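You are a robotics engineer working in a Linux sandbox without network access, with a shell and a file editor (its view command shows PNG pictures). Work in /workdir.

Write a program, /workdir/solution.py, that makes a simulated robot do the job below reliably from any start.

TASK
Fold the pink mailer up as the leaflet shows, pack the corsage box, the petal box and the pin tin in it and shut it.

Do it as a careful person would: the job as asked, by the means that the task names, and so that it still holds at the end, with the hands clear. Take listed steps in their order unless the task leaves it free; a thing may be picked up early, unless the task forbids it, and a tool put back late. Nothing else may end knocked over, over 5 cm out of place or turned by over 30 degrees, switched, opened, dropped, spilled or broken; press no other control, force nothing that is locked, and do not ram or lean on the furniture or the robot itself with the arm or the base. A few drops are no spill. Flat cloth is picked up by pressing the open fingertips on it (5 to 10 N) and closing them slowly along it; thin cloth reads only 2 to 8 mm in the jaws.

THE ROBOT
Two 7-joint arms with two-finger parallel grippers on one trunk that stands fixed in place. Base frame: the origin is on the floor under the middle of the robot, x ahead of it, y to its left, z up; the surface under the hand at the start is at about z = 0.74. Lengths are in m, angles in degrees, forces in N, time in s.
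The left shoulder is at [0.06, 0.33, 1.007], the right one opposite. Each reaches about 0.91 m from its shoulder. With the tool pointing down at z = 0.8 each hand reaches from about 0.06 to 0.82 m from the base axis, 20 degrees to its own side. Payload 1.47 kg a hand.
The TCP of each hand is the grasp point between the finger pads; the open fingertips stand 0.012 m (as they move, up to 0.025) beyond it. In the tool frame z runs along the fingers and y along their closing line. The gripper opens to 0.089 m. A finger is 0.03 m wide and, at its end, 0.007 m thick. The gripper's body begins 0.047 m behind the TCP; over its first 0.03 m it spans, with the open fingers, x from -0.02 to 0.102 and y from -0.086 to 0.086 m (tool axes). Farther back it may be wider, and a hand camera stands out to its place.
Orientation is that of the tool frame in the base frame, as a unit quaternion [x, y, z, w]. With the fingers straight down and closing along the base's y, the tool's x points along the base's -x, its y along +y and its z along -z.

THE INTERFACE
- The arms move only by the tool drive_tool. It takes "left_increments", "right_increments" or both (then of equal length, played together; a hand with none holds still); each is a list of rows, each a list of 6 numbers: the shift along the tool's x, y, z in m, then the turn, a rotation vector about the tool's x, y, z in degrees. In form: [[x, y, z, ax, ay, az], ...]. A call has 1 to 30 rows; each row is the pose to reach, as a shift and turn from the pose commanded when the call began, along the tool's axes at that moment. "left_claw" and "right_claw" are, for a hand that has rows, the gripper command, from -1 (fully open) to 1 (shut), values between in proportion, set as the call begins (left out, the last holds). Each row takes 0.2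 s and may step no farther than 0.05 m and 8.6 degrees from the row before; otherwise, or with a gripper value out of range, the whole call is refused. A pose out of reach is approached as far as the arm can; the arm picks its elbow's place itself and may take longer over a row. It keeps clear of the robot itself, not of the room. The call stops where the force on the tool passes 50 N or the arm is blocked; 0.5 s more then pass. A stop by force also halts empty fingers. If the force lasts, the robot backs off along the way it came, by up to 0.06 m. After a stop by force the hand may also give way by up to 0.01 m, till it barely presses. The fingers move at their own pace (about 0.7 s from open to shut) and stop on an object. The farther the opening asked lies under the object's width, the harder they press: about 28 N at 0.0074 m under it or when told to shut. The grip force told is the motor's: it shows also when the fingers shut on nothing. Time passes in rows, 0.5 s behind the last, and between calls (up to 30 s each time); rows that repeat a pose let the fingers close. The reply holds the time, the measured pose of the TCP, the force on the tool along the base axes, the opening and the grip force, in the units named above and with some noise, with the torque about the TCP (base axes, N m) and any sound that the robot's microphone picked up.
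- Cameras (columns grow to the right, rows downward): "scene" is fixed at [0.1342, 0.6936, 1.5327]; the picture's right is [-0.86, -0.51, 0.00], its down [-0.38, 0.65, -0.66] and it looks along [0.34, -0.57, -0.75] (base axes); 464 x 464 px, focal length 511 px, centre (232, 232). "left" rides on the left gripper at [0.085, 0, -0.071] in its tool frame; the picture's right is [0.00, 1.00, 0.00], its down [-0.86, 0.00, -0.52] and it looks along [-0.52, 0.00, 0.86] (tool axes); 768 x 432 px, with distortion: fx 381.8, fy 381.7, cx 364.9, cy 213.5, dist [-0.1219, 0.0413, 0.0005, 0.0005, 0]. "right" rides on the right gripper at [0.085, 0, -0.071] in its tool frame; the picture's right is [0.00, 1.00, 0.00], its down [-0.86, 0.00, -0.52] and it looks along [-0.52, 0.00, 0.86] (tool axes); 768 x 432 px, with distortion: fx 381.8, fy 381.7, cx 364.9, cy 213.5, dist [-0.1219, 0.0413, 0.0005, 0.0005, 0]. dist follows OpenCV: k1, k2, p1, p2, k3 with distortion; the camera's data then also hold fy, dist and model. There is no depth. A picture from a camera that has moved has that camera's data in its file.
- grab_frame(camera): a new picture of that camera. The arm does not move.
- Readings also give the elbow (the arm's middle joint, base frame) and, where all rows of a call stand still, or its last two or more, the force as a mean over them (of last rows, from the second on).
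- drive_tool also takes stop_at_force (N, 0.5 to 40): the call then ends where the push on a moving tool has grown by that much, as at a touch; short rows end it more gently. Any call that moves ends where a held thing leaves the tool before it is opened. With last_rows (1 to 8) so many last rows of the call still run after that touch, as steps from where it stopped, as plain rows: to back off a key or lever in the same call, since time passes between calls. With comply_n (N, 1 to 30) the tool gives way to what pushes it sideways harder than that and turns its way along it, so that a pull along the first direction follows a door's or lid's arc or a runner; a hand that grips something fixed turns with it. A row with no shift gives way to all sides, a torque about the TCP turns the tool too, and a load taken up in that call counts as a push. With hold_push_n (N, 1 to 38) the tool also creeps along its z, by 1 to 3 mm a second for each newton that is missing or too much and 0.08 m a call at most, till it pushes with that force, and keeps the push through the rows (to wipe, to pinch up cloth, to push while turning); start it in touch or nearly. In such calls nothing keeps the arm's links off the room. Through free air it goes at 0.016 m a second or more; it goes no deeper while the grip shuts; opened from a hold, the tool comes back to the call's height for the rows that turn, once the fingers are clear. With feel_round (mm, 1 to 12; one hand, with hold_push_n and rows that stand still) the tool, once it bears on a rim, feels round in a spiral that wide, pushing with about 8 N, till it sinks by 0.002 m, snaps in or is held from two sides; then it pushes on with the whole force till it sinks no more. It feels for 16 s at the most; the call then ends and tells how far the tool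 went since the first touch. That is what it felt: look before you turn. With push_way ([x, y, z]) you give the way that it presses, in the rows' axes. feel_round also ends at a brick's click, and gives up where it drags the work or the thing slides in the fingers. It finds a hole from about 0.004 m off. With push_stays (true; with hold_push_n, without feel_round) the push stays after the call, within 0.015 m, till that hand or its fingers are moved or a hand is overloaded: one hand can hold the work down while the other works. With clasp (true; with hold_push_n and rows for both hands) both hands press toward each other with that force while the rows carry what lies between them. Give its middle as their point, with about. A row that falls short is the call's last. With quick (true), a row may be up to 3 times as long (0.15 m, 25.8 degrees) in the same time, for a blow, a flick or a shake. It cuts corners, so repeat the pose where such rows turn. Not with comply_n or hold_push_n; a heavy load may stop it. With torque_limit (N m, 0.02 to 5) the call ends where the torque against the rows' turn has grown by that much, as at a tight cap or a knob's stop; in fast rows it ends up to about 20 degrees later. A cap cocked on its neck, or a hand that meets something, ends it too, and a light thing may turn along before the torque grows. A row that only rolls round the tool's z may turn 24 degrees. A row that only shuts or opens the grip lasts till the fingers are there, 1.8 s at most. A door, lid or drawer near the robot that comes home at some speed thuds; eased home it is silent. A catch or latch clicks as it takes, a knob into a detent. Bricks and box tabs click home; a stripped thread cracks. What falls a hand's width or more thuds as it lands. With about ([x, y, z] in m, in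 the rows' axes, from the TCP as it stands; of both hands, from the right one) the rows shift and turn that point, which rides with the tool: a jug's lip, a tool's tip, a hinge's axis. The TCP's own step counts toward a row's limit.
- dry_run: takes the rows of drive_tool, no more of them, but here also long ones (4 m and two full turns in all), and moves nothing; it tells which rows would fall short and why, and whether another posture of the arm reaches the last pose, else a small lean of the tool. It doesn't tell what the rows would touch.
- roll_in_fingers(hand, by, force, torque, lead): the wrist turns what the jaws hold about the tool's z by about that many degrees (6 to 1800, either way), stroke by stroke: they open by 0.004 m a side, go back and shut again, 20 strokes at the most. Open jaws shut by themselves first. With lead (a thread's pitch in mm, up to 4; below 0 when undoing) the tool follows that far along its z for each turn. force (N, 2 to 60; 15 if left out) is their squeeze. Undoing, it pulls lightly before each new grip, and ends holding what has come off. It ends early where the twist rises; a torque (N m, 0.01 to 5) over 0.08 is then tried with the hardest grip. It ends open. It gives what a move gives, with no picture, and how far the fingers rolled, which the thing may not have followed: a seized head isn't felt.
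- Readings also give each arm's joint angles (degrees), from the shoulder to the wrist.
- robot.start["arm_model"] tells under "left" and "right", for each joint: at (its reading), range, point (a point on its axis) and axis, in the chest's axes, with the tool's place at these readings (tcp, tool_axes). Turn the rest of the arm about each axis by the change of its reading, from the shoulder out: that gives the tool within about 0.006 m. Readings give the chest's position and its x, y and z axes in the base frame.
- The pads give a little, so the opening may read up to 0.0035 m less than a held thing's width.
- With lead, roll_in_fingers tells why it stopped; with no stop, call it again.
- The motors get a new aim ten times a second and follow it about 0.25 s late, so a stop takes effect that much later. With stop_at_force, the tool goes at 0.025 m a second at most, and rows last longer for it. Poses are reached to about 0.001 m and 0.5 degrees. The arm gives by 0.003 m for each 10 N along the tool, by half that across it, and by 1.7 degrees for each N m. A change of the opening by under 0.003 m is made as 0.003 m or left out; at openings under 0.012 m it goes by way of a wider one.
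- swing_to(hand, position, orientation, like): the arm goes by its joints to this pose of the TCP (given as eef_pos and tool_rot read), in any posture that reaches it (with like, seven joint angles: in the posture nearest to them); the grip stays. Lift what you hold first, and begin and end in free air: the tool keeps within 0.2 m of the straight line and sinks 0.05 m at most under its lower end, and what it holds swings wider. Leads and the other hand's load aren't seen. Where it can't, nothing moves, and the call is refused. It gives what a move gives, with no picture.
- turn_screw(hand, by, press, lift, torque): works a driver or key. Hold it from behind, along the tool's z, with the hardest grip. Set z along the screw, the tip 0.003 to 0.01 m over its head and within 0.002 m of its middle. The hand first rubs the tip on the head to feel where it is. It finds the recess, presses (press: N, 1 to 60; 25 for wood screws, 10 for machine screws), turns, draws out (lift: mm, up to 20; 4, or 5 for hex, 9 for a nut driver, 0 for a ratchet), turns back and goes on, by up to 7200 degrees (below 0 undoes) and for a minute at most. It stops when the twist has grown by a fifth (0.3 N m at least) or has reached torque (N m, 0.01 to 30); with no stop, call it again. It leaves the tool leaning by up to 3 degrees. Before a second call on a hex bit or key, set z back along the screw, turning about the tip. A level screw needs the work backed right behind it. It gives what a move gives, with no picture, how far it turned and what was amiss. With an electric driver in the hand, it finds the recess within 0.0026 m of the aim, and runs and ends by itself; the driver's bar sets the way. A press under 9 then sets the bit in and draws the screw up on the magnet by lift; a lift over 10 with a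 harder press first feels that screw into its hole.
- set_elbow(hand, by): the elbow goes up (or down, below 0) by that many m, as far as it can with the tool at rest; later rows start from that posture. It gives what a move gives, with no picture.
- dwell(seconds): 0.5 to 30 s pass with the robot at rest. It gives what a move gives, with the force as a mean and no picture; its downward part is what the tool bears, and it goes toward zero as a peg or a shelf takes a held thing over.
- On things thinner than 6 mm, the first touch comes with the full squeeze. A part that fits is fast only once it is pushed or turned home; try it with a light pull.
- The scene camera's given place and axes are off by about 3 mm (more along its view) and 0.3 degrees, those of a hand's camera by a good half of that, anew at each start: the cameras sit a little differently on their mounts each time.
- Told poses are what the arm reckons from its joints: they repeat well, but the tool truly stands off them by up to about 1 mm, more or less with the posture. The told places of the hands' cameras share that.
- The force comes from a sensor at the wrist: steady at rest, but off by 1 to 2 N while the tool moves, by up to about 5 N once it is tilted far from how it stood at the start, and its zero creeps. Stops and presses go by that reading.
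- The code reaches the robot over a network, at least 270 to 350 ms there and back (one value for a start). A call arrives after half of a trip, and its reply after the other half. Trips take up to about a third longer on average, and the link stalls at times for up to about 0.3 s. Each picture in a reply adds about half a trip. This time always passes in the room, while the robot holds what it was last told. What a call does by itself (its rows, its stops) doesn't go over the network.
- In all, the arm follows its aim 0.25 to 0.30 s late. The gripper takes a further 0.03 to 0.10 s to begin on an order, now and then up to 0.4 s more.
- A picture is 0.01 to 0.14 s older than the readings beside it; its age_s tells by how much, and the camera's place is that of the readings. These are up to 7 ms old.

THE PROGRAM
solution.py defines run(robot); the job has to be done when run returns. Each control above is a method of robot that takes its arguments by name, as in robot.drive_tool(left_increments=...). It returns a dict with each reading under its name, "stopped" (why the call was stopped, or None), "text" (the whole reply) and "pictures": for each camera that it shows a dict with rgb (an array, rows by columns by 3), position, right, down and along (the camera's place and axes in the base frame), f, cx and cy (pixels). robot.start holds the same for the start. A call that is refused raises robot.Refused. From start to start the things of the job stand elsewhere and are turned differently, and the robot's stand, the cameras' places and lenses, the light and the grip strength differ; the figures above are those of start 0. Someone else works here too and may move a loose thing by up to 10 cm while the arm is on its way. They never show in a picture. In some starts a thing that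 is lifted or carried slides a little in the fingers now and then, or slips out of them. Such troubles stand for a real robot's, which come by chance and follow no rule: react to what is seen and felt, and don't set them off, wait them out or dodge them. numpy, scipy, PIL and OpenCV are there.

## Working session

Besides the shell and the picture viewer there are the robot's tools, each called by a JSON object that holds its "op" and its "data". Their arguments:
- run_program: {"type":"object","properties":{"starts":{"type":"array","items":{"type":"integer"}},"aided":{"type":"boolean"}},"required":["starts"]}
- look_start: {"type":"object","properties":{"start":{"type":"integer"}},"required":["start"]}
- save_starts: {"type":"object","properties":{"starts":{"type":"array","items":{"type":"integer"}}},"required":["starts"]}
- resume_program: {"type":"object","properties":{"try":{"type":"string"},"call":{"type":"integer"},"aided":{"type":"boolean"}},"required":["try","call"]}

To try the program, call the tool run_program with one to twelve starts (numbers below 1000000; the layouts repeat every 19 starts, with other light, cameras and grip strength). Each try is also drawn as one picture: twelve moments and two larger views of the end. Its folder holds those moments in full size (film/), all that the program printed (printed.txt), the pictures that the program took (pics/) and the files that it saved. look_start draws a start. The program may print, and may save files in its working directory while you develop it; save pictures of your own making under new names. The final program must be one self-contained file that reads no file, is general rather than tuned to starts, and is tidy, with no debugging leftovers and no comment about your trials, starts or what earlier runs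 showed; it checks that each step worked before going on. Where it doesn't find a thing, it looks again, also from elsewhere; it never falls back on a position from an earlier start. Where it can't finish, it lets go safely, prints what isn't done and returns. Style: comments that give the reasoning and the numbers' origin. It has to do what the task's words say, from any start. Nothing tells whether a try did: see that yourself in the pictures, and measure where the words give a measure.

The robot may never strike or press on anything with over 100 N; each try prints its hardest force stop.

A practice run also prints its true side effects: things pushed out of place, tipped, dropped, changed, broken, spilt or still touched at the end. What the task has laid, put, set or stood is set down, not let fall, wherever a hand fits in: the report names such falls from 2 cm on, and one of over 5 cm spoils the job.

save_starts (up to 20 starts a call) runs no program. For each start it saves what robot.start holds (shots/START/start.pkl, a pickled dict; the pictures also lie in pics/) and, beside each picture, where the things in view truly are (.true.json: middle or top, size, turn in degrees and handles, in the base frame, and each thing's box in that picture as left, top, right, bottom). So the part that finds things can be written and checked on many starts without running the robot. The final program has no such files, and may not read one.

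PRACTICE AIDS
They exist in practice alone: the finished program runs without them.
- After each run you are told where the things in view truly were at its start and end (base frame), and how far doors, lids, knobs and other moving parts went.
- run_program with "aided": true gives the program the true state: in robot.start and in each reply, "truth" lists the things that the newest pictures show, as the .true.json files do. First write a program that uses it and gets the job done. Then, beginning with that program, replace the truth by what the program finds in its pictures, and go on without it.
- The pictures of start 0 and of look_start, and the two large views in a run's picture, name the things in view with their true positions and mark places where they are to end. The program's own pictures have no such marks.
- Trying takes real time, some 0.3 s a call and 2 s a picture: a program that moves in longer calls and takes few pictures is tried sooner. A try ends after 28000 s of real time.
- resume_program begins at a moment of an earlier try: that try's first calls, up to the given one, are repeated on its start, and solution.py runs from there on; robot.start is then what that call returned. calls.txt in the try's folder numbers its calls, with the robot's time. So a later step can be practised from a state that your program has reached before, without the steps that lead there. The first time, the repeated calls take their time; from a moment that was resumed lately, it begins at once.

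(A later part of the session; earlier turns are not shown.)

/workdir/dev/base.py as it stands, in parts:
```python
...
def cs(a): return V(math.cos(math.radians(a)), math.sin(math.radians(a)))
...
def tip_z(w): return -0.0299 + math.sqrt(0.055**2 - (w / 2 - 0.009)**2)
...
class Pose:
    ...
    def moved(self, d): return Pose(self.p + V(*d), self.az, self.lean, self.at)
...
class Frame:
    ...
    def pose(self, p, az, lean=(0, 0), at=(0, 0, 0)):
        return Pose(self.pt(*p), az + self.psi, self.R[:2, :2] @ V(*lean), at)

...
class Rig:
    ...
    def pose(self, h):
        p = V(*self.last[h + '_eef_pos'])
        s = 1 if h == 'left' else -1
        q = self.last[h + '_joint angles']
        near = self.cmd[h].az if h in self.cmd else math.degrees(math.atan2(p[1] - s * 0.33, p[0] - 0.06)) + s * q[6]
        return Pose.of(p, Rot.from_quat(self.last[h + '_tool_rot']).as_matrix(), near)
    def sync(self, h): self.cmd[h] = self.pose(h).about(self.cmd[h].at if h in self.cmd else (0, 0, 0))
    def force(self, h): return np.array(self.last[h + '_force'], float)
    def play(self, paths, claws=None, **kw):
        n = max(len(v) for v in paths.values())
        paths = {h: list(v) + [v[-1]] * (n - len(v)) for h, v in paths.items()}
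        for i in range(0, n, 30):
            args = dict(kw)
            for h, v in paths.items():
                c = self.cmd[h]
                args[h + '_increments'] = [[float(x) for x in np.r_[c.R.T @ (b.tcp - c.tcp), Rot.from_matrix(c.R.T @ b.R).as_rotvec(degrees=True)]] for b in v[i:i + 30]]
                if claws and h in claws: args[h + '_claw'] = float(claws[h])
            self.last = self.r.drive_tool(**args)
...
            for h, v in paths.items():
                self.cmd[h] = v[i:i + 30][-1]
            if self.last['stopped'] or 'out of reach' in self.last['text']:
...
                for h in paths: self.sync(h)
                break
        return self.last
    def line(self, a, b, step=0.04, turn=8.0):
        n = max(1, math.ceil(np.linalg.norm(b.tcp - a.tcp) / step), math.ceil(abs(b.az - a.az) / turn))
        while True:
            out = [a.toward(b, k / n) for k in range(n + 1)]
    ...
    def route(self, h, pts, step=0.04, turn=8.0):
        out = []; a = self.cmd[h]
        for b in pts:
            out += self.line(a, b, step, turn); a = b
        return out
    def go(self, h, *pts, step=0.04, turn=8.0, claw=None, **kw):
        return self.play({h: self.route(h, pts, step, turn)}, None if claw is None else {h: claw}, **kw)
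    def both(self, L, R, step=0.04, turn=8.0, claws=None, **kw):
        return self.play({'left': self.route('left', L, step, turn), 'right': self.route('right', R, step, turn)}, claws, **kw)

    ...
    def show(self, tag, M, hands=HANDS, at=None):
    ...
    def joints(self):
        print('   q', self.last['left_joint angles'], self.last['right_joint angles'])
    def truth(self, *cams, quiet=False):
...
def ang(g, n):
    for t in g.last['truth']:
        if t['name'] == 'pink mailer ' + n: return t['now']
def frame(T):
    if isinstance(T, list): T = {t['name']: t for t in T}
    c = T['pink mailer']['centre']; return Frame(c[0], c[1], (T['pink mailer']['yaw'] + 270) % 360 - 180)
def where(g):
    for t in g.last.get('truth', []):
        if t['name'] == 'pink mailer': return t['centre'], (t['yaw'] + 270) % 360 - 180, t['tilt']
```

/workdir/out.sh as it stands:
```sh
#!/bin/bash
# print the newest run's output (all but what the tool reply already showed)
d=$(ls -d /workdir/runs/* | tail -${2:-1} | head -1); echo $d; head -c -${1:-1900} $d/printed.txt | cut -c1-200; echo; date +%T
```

{"op": "resume_program", "data": {"try": "014_start0", "call": 36, "aided": true}}

```text
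start 0: the program ran to its end; ended at 164 s after 24 calls; force stops 0; side effects: mailer is still touched; picture: runs/017_start0/film.png
truly, at the start (base frame, m): pink mailer middle [0.419, 0.2, 0.741], turned -79.0 degrees; corsage box middle [0.517, -0.177, 0.756], turned -90.0 degrees; pink mailer inside top [0.423, 0.201, 0.743], turned -79.0 degrees; petal box middle [0.432, -0.177, 0.755], turned -90.0 degrees; pin tin middle [0.347, -0.177, 0.754], turned -90.0 degrees; order board middle [0.432, -0.177, 0.743], turned -90.0 degrees; pink mailer front wall middle [0.328, 0.183, 0.741], turned to 0.0 degrees (shut 90.0, open 0.0); pink mailer back wall middle [0.511, 0.217, 0.741], turned to -0.0 degrees (shut 90.0, open 0.0); pink mailer left outer wall middle [0.394, 0.333, 0.741], turned to 0.0 degrees (shut 90.0, open 0.0); pink mailer left front ear middle [0.306, 0.309, 0.741], turned to -0.0 degrees (shut 90.0, open 0.0); pink mailer right outer wall middle [0.444, 0.067, 0.741], turned to 0.0 degrees (shut 90.0, open 0.0); pink mailer left back ear middle [0.486, 0.342, 0.741], turned to 0.0 degrees (shut 90.0, open 0.0); pink mailer left wall top middle [0.388, 0.367, 0.741], turned to 0.0 degrees (shut 90.0, open 0.0); pink mailer right front ear middle [0.352, 0.058, 0.741], turned to -0.0 degrees (shut 90.0, open 0.0); pink mailer right back ear middle [0.533, 0.092, 0.741], turned to 0.0 degrees (shut 90.0, open 0.0); pink mailer right wall top middle [0.45, 0.033, 0.741], turned to 0.0 degrees (shut 90.0, open 0.0)
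truly, at the end (base frame, m): pink mailer middle [0.365, 0.193, 0.741], turned -72.0 degrees; pink mailer inside top [0.369, 0.194, 0.743], turned -72.0 degrees; pink mailer left outer wall middle [0.323, 0.322, 0.742], turned to 0.0 degrees (shut 90.0, open 0.0); pink mailer left back ear middle [0.413, 0.343, 0.742], turned to 0.0 degrees (shut 90.0, open 0.0); pink mailer front wall middle [0.291, 0.169, 0.768], turned to 57.9 degrees (shut 90.0, open 0.0); pink mailer left wall top middle [0.313, 0.355, 0.742], turned to -0.0 degrees (shut 90.0, open 0.0); pink mailer back wall middle [0.454, 0.222, 0.741], turned to 0.0 degrees (shut 90.0, open 0.0); pink mailer right front ear middle [0.331, 0.048, 0.767], turned to 0.0 degrees (shut 90.0, open 0.0); pink mailer left front ear middle [0.252, 0.29, 0.767], turned to 0.0 degrees (shut 90.0, open 0.0); pink mailer left inner wall middle [0.302, 0.387, 0.742], turned to -0.0 degrees (shut 90.0, open 0.0); pink mailer left lid wing middle [0.506, 0.36, 0.742], turned to 0.0 degrees (shut 90.0, open 0.0); pink mailer lid middle [0.541, 0.25, 0.742], turned to -0.0 degrees (shut 90.0, open 0.0); pink mailer right outer wall middle [0.407, 0.065, 0.742], turned to 0.0 degrees (shut 90.0, open 0.0); pink mailer right wall top middle [0.418, 0.032, 0.742], turned to -0.0 degrees (shut 90.0, open 0.0); pink mailer right back ear middle [0.492, 0.1, 0.742], turned to 0.4 degrees (shut 90.0, open 0.0); pink mailer right inner wall middle [0.428, -0.001, 0.742], turned to -0.0 degrees (shut 90.0, open 0.0)
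truly, parts that move: pink mailer front wall turns from 90 (shut) to 0 (open) degrees: 0 at the start, 0 to 100.1 on the way, 57.9 at the end; pink mailer back wall turns from 90 (shut) to 0 (open) degrees: -0 at the start, -0 to -0 on the way, 0 at the end; pink mailer left outer wall turns from 90 (shut) to 0 (open) degrees: 0 at the start, 0 to 0 on the way, 0 at the end; pink mailer left front ear turns from 90 (shut) to 0 (open) degrees: -0 at the start, -0 to -0 on the way, 0 at the end; pink mailer right outer wall turns from 90 (shut) to 0 (open) degrees: 0 at the start, 0 to 0.2 on the way, 0 at the end; pink mailer left back ear turns from 90 (shut) to 0 (open) degrees: 0 at the start, 0 to 0.1 on the way, 0 at the end; pink mailer left wall top turns from 90 (shut) to 0 (open) degrees: 0 at the start, 0 to 0 on the way, -0 at the end; pink mailer right front ear turns from 90 (shut) to 0 (open) degrees: -0 at the start, -0 to -0 on the way, 0 at the end
up         t=70.5 | r p=[-76.6 -59.3 112.7] e=[ -3.3  -2.4 -14.6] F=[-0.3  0.2  0. ] w=40.0 | FW=58.0 RBE=0.4 RLW=0.4
   T ([0.334, 0.199, 0.742], -89.0, 0) FW=58
free       t=70.5 | FW=58.0 RBE=0.4 RLW=0.4
press      t=76.3 | l p=[30.8 69.5  8.6] e=[ 0.8 -0.5  4.6] F=[-3.8  1.3 12.8] w=0.0 | r p=[-109.4  -79.4   11.8] e=[ -3.8  -4.4 -13.4] F=[-0.3  0.   0. ] w=0.0 | FW=57.9 RBE=0.4
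   q [19.6, 7.8, -23.5, 146.5, 36.4, 49.9, -122.6] [-42.6, -33.4, 116.8, 146.6, -35.7, -8.3, 30.0]
   T ([0.334, 0.199, 0.741], -89.0, 0) FW=58
th100      t=80.6 | r p=[-58.2 -79.2  37.7] e=[ -3.9  -4.2 -13.3] F=[-1.6 -0.9 -0.4] w=0.0 | FW=82.4 RBE=0.4
    back 57.9 [0.  0.6 0.4]
th115      t=87.2 | r p=[-46.4 -79.3  34.2] e=[ -4.6  -4.3 -13.2] F=[-3.2 -0.4  1.3] w=0.0 | FW=88.7 RBE=0.4
    back 57.9 [ 0.   0.1 -0.1]
th115      t=94.2 | r p=[-45.8 -79.2  33.7] e=[ -4.   -4.2 -13.7] F=[-2.6 -1.3  0.8] w=0.0 | FW=84.0 RBE=0.4
 held      t=105.0 | r p=[-45.6 -79.   33.6] e=[ -3.8  -4.  -13.8] F=[-1.6 -1.2 -0.1] w=0.0 | FW=83.9 RBE=0.4
    back 57.9 [-0.2  0.   0. ]
th130      t=112.8 | r p=[-34.4 -79.4  26.6] e=[ -3.9  -4.4 -14.1] F=[-1.5 -0.8 -0.6] w=0.0 | FW=78.4 RBE=0.4
    back 57.9 [-0.1 -0.1  0.3]
th145      t=122.5 | r p=[-25.7 -78.7  19.6] e=[ -4.3  -3.7 -11.8] F=[-2.2 -0.4  3.5] w=0.0 | FW=85.7 RBE=0.4
    back 57.9 [-0.1  0.   0.1]
th160      t=130.8 | r p=[-17.3 -78.   12.7] e=[-2.2 -3.  -7.3] F=[-1.7 -1.7 11.1] w=0.0 | FW=100.1 RBE=0.4
    back 57.9 [-0.3  0.   0.3]
th160      t=138.5 | r p=[-17.1 -77.1  12.5] e=[-2.1 -2.1 -7.5] F=[-0.7  0.2 10.9] w=0.0 | FW=99.7 RBE=0.4
 held      t=149.4 | r p=[-17.1 -77.3  12.4] e=[-2.1 -2.3 -7.6] F=[-0.7  0.1 10.9] w=0.0 | FW=99.7 RBE=0.4
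    back 57.9 [ 0.1  0.2 -0.1]
later      t=163.3 | FW=57.9 RBE=0.4
```

```bash
cd /workdir && ./out.sh
```

```text
/workdir/runs/017_start0

17:30:57
```

```bash
cd /workdir
python3 - <<'E'
s=open('/workdir/dev/base.py').read()
s=s.replace('''        return self.last
    def line(''','''        return self.last
    def settle(self, h):
        self.go(h, self.cmd[h].moved((0, 0, 0.003))); self.sync(h)
    def line(''')
open('/workdir/dev/base.py','w').write(s)
E
cat > dev/e7.py <<'E'
TIP = (0, 0, tip_z(0))
def run(robot):
    g = Rig(robot)
    g.go('right', g.cmd['right'].moved((0, 0, 0.015)), g.cmd['right'].moved((0.1, -0.02, 0.015)), step=0.015); g.sync('right')
    g.play({'right': [g.cmd['right']] * 3 + g.route('right', [g.cmd['right'].moved((0, 0, 0.06))])}, {'right': -0.5}); g.sync('right')
    g.last = robot.set_elbow(hand='right', by=0.2); g.sync('right')
    M = frame(g.truth('scene', 'right', 'left')); g.show('free', M, []); g.joints()
    HL = lambda z: M.pose((0.04, 0.0, z), -90, (20, 20), TIP)
    AT = (0, 0.006, tip_z(0))
    def F(th, rho=0.05):
        c, s = cs(th)
        return M.pose((-0.0615 - rho * c - 0.0015 * s, -0.03, 0.0015 + rho * s - 0.0015 * c + 0.004 * np.clip((th - 100) / 40, 0, 1)), 90, (-np.clip(170 - th, 20, 35), -10), AT)
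    g.both([HL(0.08), HL(0.012)], [F(30).moved((-0.02, 0, 0.07)), F(30).moved((-0.02, 0, 0.01)), F(30)], claws={'left': 1, 'right': 1})
    g.go('left', HL(0.0), step=0.003); g.show('press', M); g.joints()
    g.truth('right')
    at = 30
    for th in (70, 85, 100, 115, 130, 145, 160, 175, 185):
        g.go('right', *[F(t) for t in np.arange(at + 5, th + 0.1, 5)]); g.show('th%d' % th, M, ['right'])
        at = th
        if th >= 130:
            at = max(30, th - 90)
            g.go('right', *[F(t) for t in np.arange(th - 10, at - 1, -10)]); print('    back', ang(g, 'front wall'), g.force('right'), where(g))
E
cat dev/base.py dev/e7.py > solution.py
```

```text
(no output)
```

{"op": "resume_program", "data": {"try": "014_start0", "call": 35, "aided": true}}

```text
start 0: the program ran to its end; ended at 123 s after 23 calls; force stops 0; side effects: mailer is still touched; picture: runs/018_start0/film.png
truly, at the start (base frame, m): pink mailer middle [0.419, 0.2, 0.741], turned -79.0 degrees; corsage box middle [0.517, -0.177, 0.756], turned -90.0 degrees; pink mailer inside top [0.423, 0.201, 0.743], turned -79.0 degrees; petal box middle [0.432, -0.177, 0.755], turned -90.0 degrees; pin tin middle [0.347, -0.177, 0.754], turned -90.0 degrees; order board middle [0.432, -0.177, 0.743], turned -90.0 degrees; pink mailer front wall middle [0.328, 0.183, 0.741], turned to 0.0 degrees (shut 90.0, open 0.0); pink mailer back wall middle [0.511, 0.217, 0.741], turned to -0.0 degrees (shut 90.0, open 0.0); pink mailer left outer wall middle [0.394, 0.333, 0.741], turned to 0.0 degrees (shut 90.0, open 0.0); pink mailer left front ear middle [0.306, 0.309, 0.741], turned to -0.0 degrees (shut 90.0, open 0.0); pink mailer right outer wall middle [0.444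, 0.067, 0.741], turned to 0.0 degrees (shut 90.0, open 0.0); pink mailer left back ear middle [0.486, 0.342, 0.741], turned to 0.0 degrees (shut 90.0, open 0.0); pink mailer left wall top middle [0.388, 0.367, 0.741], turned to 0.0 degrees (shut 90.0, open 0.0); pink mailer right front ear middle [0.352, 0.058, 0.741], turned to -0.0 degrees (shut 90.0, open 0.0); pink mailer right back ear middle [0.533, 0.092, 0.741], turned to 0.0 degrees (shut 90.0, open 0.0); pink mailer right wall top middle [0.45, 0.033, 0.741], turned to 0.0 degrees (shut 90.0, open 0.0)
truly, at the end (base frame, m): pink mailer middle [0.437, 0.175, 0.741], turned -88.0 degrees; pink mailer inside top [0.441, 0.175, 0.743], turned -88.0 degrees; pink mailer front wall middle [0.376, 0.172, 0.773], turned to 90.8 degrees (shut 90.0, open 0.0); pink mailer back wall middle [0.53, 0.178, 0.741], turned to 0.0 degrees (shut 90.0, open 0.0); pink mailer right front ear middle [0.364, 0.05, 0.772], turned to -38.5 degrees (shut 90.0, open 0.0); pink mailer left back ear middle [0.523, 0.306, 0.742], turned to 0.7 degrees (shut 90.0, open 0.0); pink mailer left outer wall middle [0.431, 0.309, 0.742], turned to 0.6 degrees (shut 90.0, open 0.0); pink mailer lid middle [0.621, 0.182, 0.742], turned to -0.0 degrees (shut 90.0, open 0.0); pink mailer right back ear middle [0.534, 0.051, 0.742], turned to 0.4 degrees (shut 90.0, open 0.0); pink mailer right outer wall middle [0.443, 0.04, 0.742], turned to 0.1 degrees (shut 90.0, open 0.0); pink mailer left front ear middle [0.354, 0.292, 0.772], turned to -38.5 degrees (shut 90.0, open 0.0); pink mailer left wall top middle [0.43, 0.344, 0.742], turned to -0.0 degrees (shut 90.0, open 0.0); pink mailer right wall top middle [0.444, 0.005, 0.742], turned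 to -0.0 degrees (shut 90.0, open 0.0); pink mailer left lid wing middle [0.617, 0.298, 0.742], turned to 0.6 degrees (shut 90.0, open 0.0); pink mailer right lid wing middle [0.627, 0.067, 0.742], turned to 0.4 degrees (shut 90.0, open 0.0); pink mailer left inner wall middle [0.428, 0.378, 0.742], turned to -0.0 degrees (shut 90.0, open 0.0)
truly, parts that move: pink mailer front wall turns from 90 (shut) to 0 (open) degrees: 0 at the start, 0 to 161.5 on the way, 90.8 at the end; pink mailer back wall turns from 90 (shut) to 0 (open) degrees: -0 at the start, -0.1 to 0.1 on the way, 0 at the end; pink mailer left outer wall turns from 90 (shut) to 0 (open) degrees: 0 at the start, 0 to 0.7 on the way, 0.6 at the end; pink mailer left front ear turns from 90 (shut) to 0 (open) degrees: -0 at the start, -78.6 to -0 on the way, -38.5 at the end; pink mailer right outer wall turns from 90 (shut) to 0 (open) degrees: 0 at the start, 0 to 0.5 on the way, 0.1 at the end; pink mailer left back ear turns from 90 (shut) to 0 (open) degrees: 0 at the start, 0 to 0.7 on the way, 0.7 at the end; pink mailer left wall top turns from 90 (shut) to 0 (open) degrees: 0 at the start, 0 to 0 on the way, -0 at the end; pink mailer right front ear turns from 90 (shut) to 0 (open) degrees: -0 at the start, -78.6 to -0 on the way, -38.5 at the end
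   T ([0.431, 0.176, 0.742], -89.0, 0) FW=58 LBE=1 LLW=1
free       t=72.7 | FW=58.0 RBE=0.4
   q [10.8, -6.6, -34.3, 132.4, 16.3, 62.1, -122.0] [-86.5, -17.2, 139.3, 120.8, 33.0, 37.8, -59.7]
press      t=79.1 | l p=[40.5 -0.5  7.6] e=[ 0.5 -0.5  7.6] F=[-7.6  2.2 16.7] w=0.0 | r p=[-106.   -30.2   25.4] e=[-0.5 -0.2  0.2] F=[-0.1  0.2  0.1] w=0.0 | FW=57.9 LBE=0.7 LLW=0.6 RBE=0.4 RLW=0.4
   q [24.2, 26.9, -16.2, 117.7, 35.6, 59.8, -105.0] [-54.0, -40.7, 124.3, 133.5, -0.7, 4.2, -7.5]
   T ([0.431, 0.176, 0.741], -89.0, 0) FW=58 LBE=1 LLW=1
th70       t=82.2 | r p=[-80.5 -30.2  48. ] e=[-0.5 -0.2  0.1] F=[-0.9 -0.2 -0.2] w=0.0 | FW=73.6 LBE=0.7 LLW=0.6 RBE=0.4 RLW=0.4
th85       t=83.7 | r p=[-68.4 -29.9  51.3] e=[-1.1  0.1  0.2] F=[-1.4 -0.8 -0.2] w=0.0 | FW=85.3 LBE=0.7 LLW=0.6 RBE=0.4 RLW=0.4
th100      t=85.3 | r p=[-54.8 -30.2  51.5] e=[-0.6 -0.2  0.5] F=[-2.3 -0.2 -0.7] w=0.0 | FW=96.9 LBE=0.7 LLW=0.6 RBE=0.4 RLW=0.4
th115      t=86.8 | r p=[-43.3 -30.6  49.5] e=[-1.5 -0.6  0.5] F=[-3.3 -0.  -0.1] w=0.0 | FW=109.3 LBE=0.7 LLW=0.6 RBE=0.4 RLW=0.4
th130      t=88.3 | r p=[-32.  -30.3  44.5] e=[-1.5 -0.3  0.8] F=[-4.  -0.9  1. ] w=0.0 | FW=123.7 LBE=0.6 LLW=0.6 RBE=0.4 RLW=0.4
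    back 64.9 [ 0.2 -0.1 -0.2] ([0.434, 0.175, 0.741], 2.0, 0)
th145      t=96.2 | r p=[-23.4 -29.4  37. ] e=[-2.   0.6  1.6] F=[-4.7 -1.   3.4] w=0.0 | FW=135.7 LBE=0.7 LFE=-2.2 LLW=0.6 RBE=0.4 RFE=-2.2 RLW=0.4
    back 72.4 [-0.2  0.1  0.2] ([0.435, 0.174, 0.741], 2.0, 0)
th160      t=104.4 | r p=[-17.7 -29.3  31.4] e=[-2.6  0.7  7.3] F=[-8.3 -3.2 13.1] w=0.0 | FW=143.7 LBE=0.7 LFE=-17.9 LLW=0.6 LOW=0.6 RBE=0.4 RFE=-17.9 RLW=0.4
    back 78.9 [-0.1  0.2  0.2] ([0.436, 0.174, 0.741], 2.0, 0)
th175      t=112.5 | r p=[-14.9 -29.5  24.6] e=[-3.1  0.5 13.3] F=[-11.8  -8.1  23.8] w=0.0 | FW=152.8 LBE=0.7 LFE=-46.1 LLW=0.6 LOW=0.6 RBE=0.4 RFE=-46.1 RLW=0.4
    back 85.6 [-0.1  0.   0.1] ([0.437, 0.174, 0.741], 2.0, 0)
th185      t=120.3 | r p=[-11.8 -30.   19.3] e=[-0.2 -0.  16.6] F=[-11.3 -11.7  30. ] w=0.0 | FW=161.5 LBE=0.7 LFE=-78.6 LLW=0.6 LOW=0.6 RBE=0.4 RFE=-78.6 RLW=0.4
    back 90.9 [0.  0.  0.1] ([0.437, 0.175, 0.741], 2.0, 0)
```

```bash
cd /workdir && ./out.sh
```

```text
/workdir/runs/018_start0
   T ([0.431, 0.176, 0.742], -89.0, 0) FW=58 LBE=1 LLW=1
free       t=72.7 | FW=58.0 RBE=0.4
   q [10.8, -6.6, -34.3, 132.4, 16.3, 62.1, -122.0] [-86.5, -17.2, 139.3, 120.8, 33.0, 37.8, -59.7]
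press      t=79.1 | l p=[40.5 -0.5  7.6] e=[ 0.5 -0.5 

17:33:26
```

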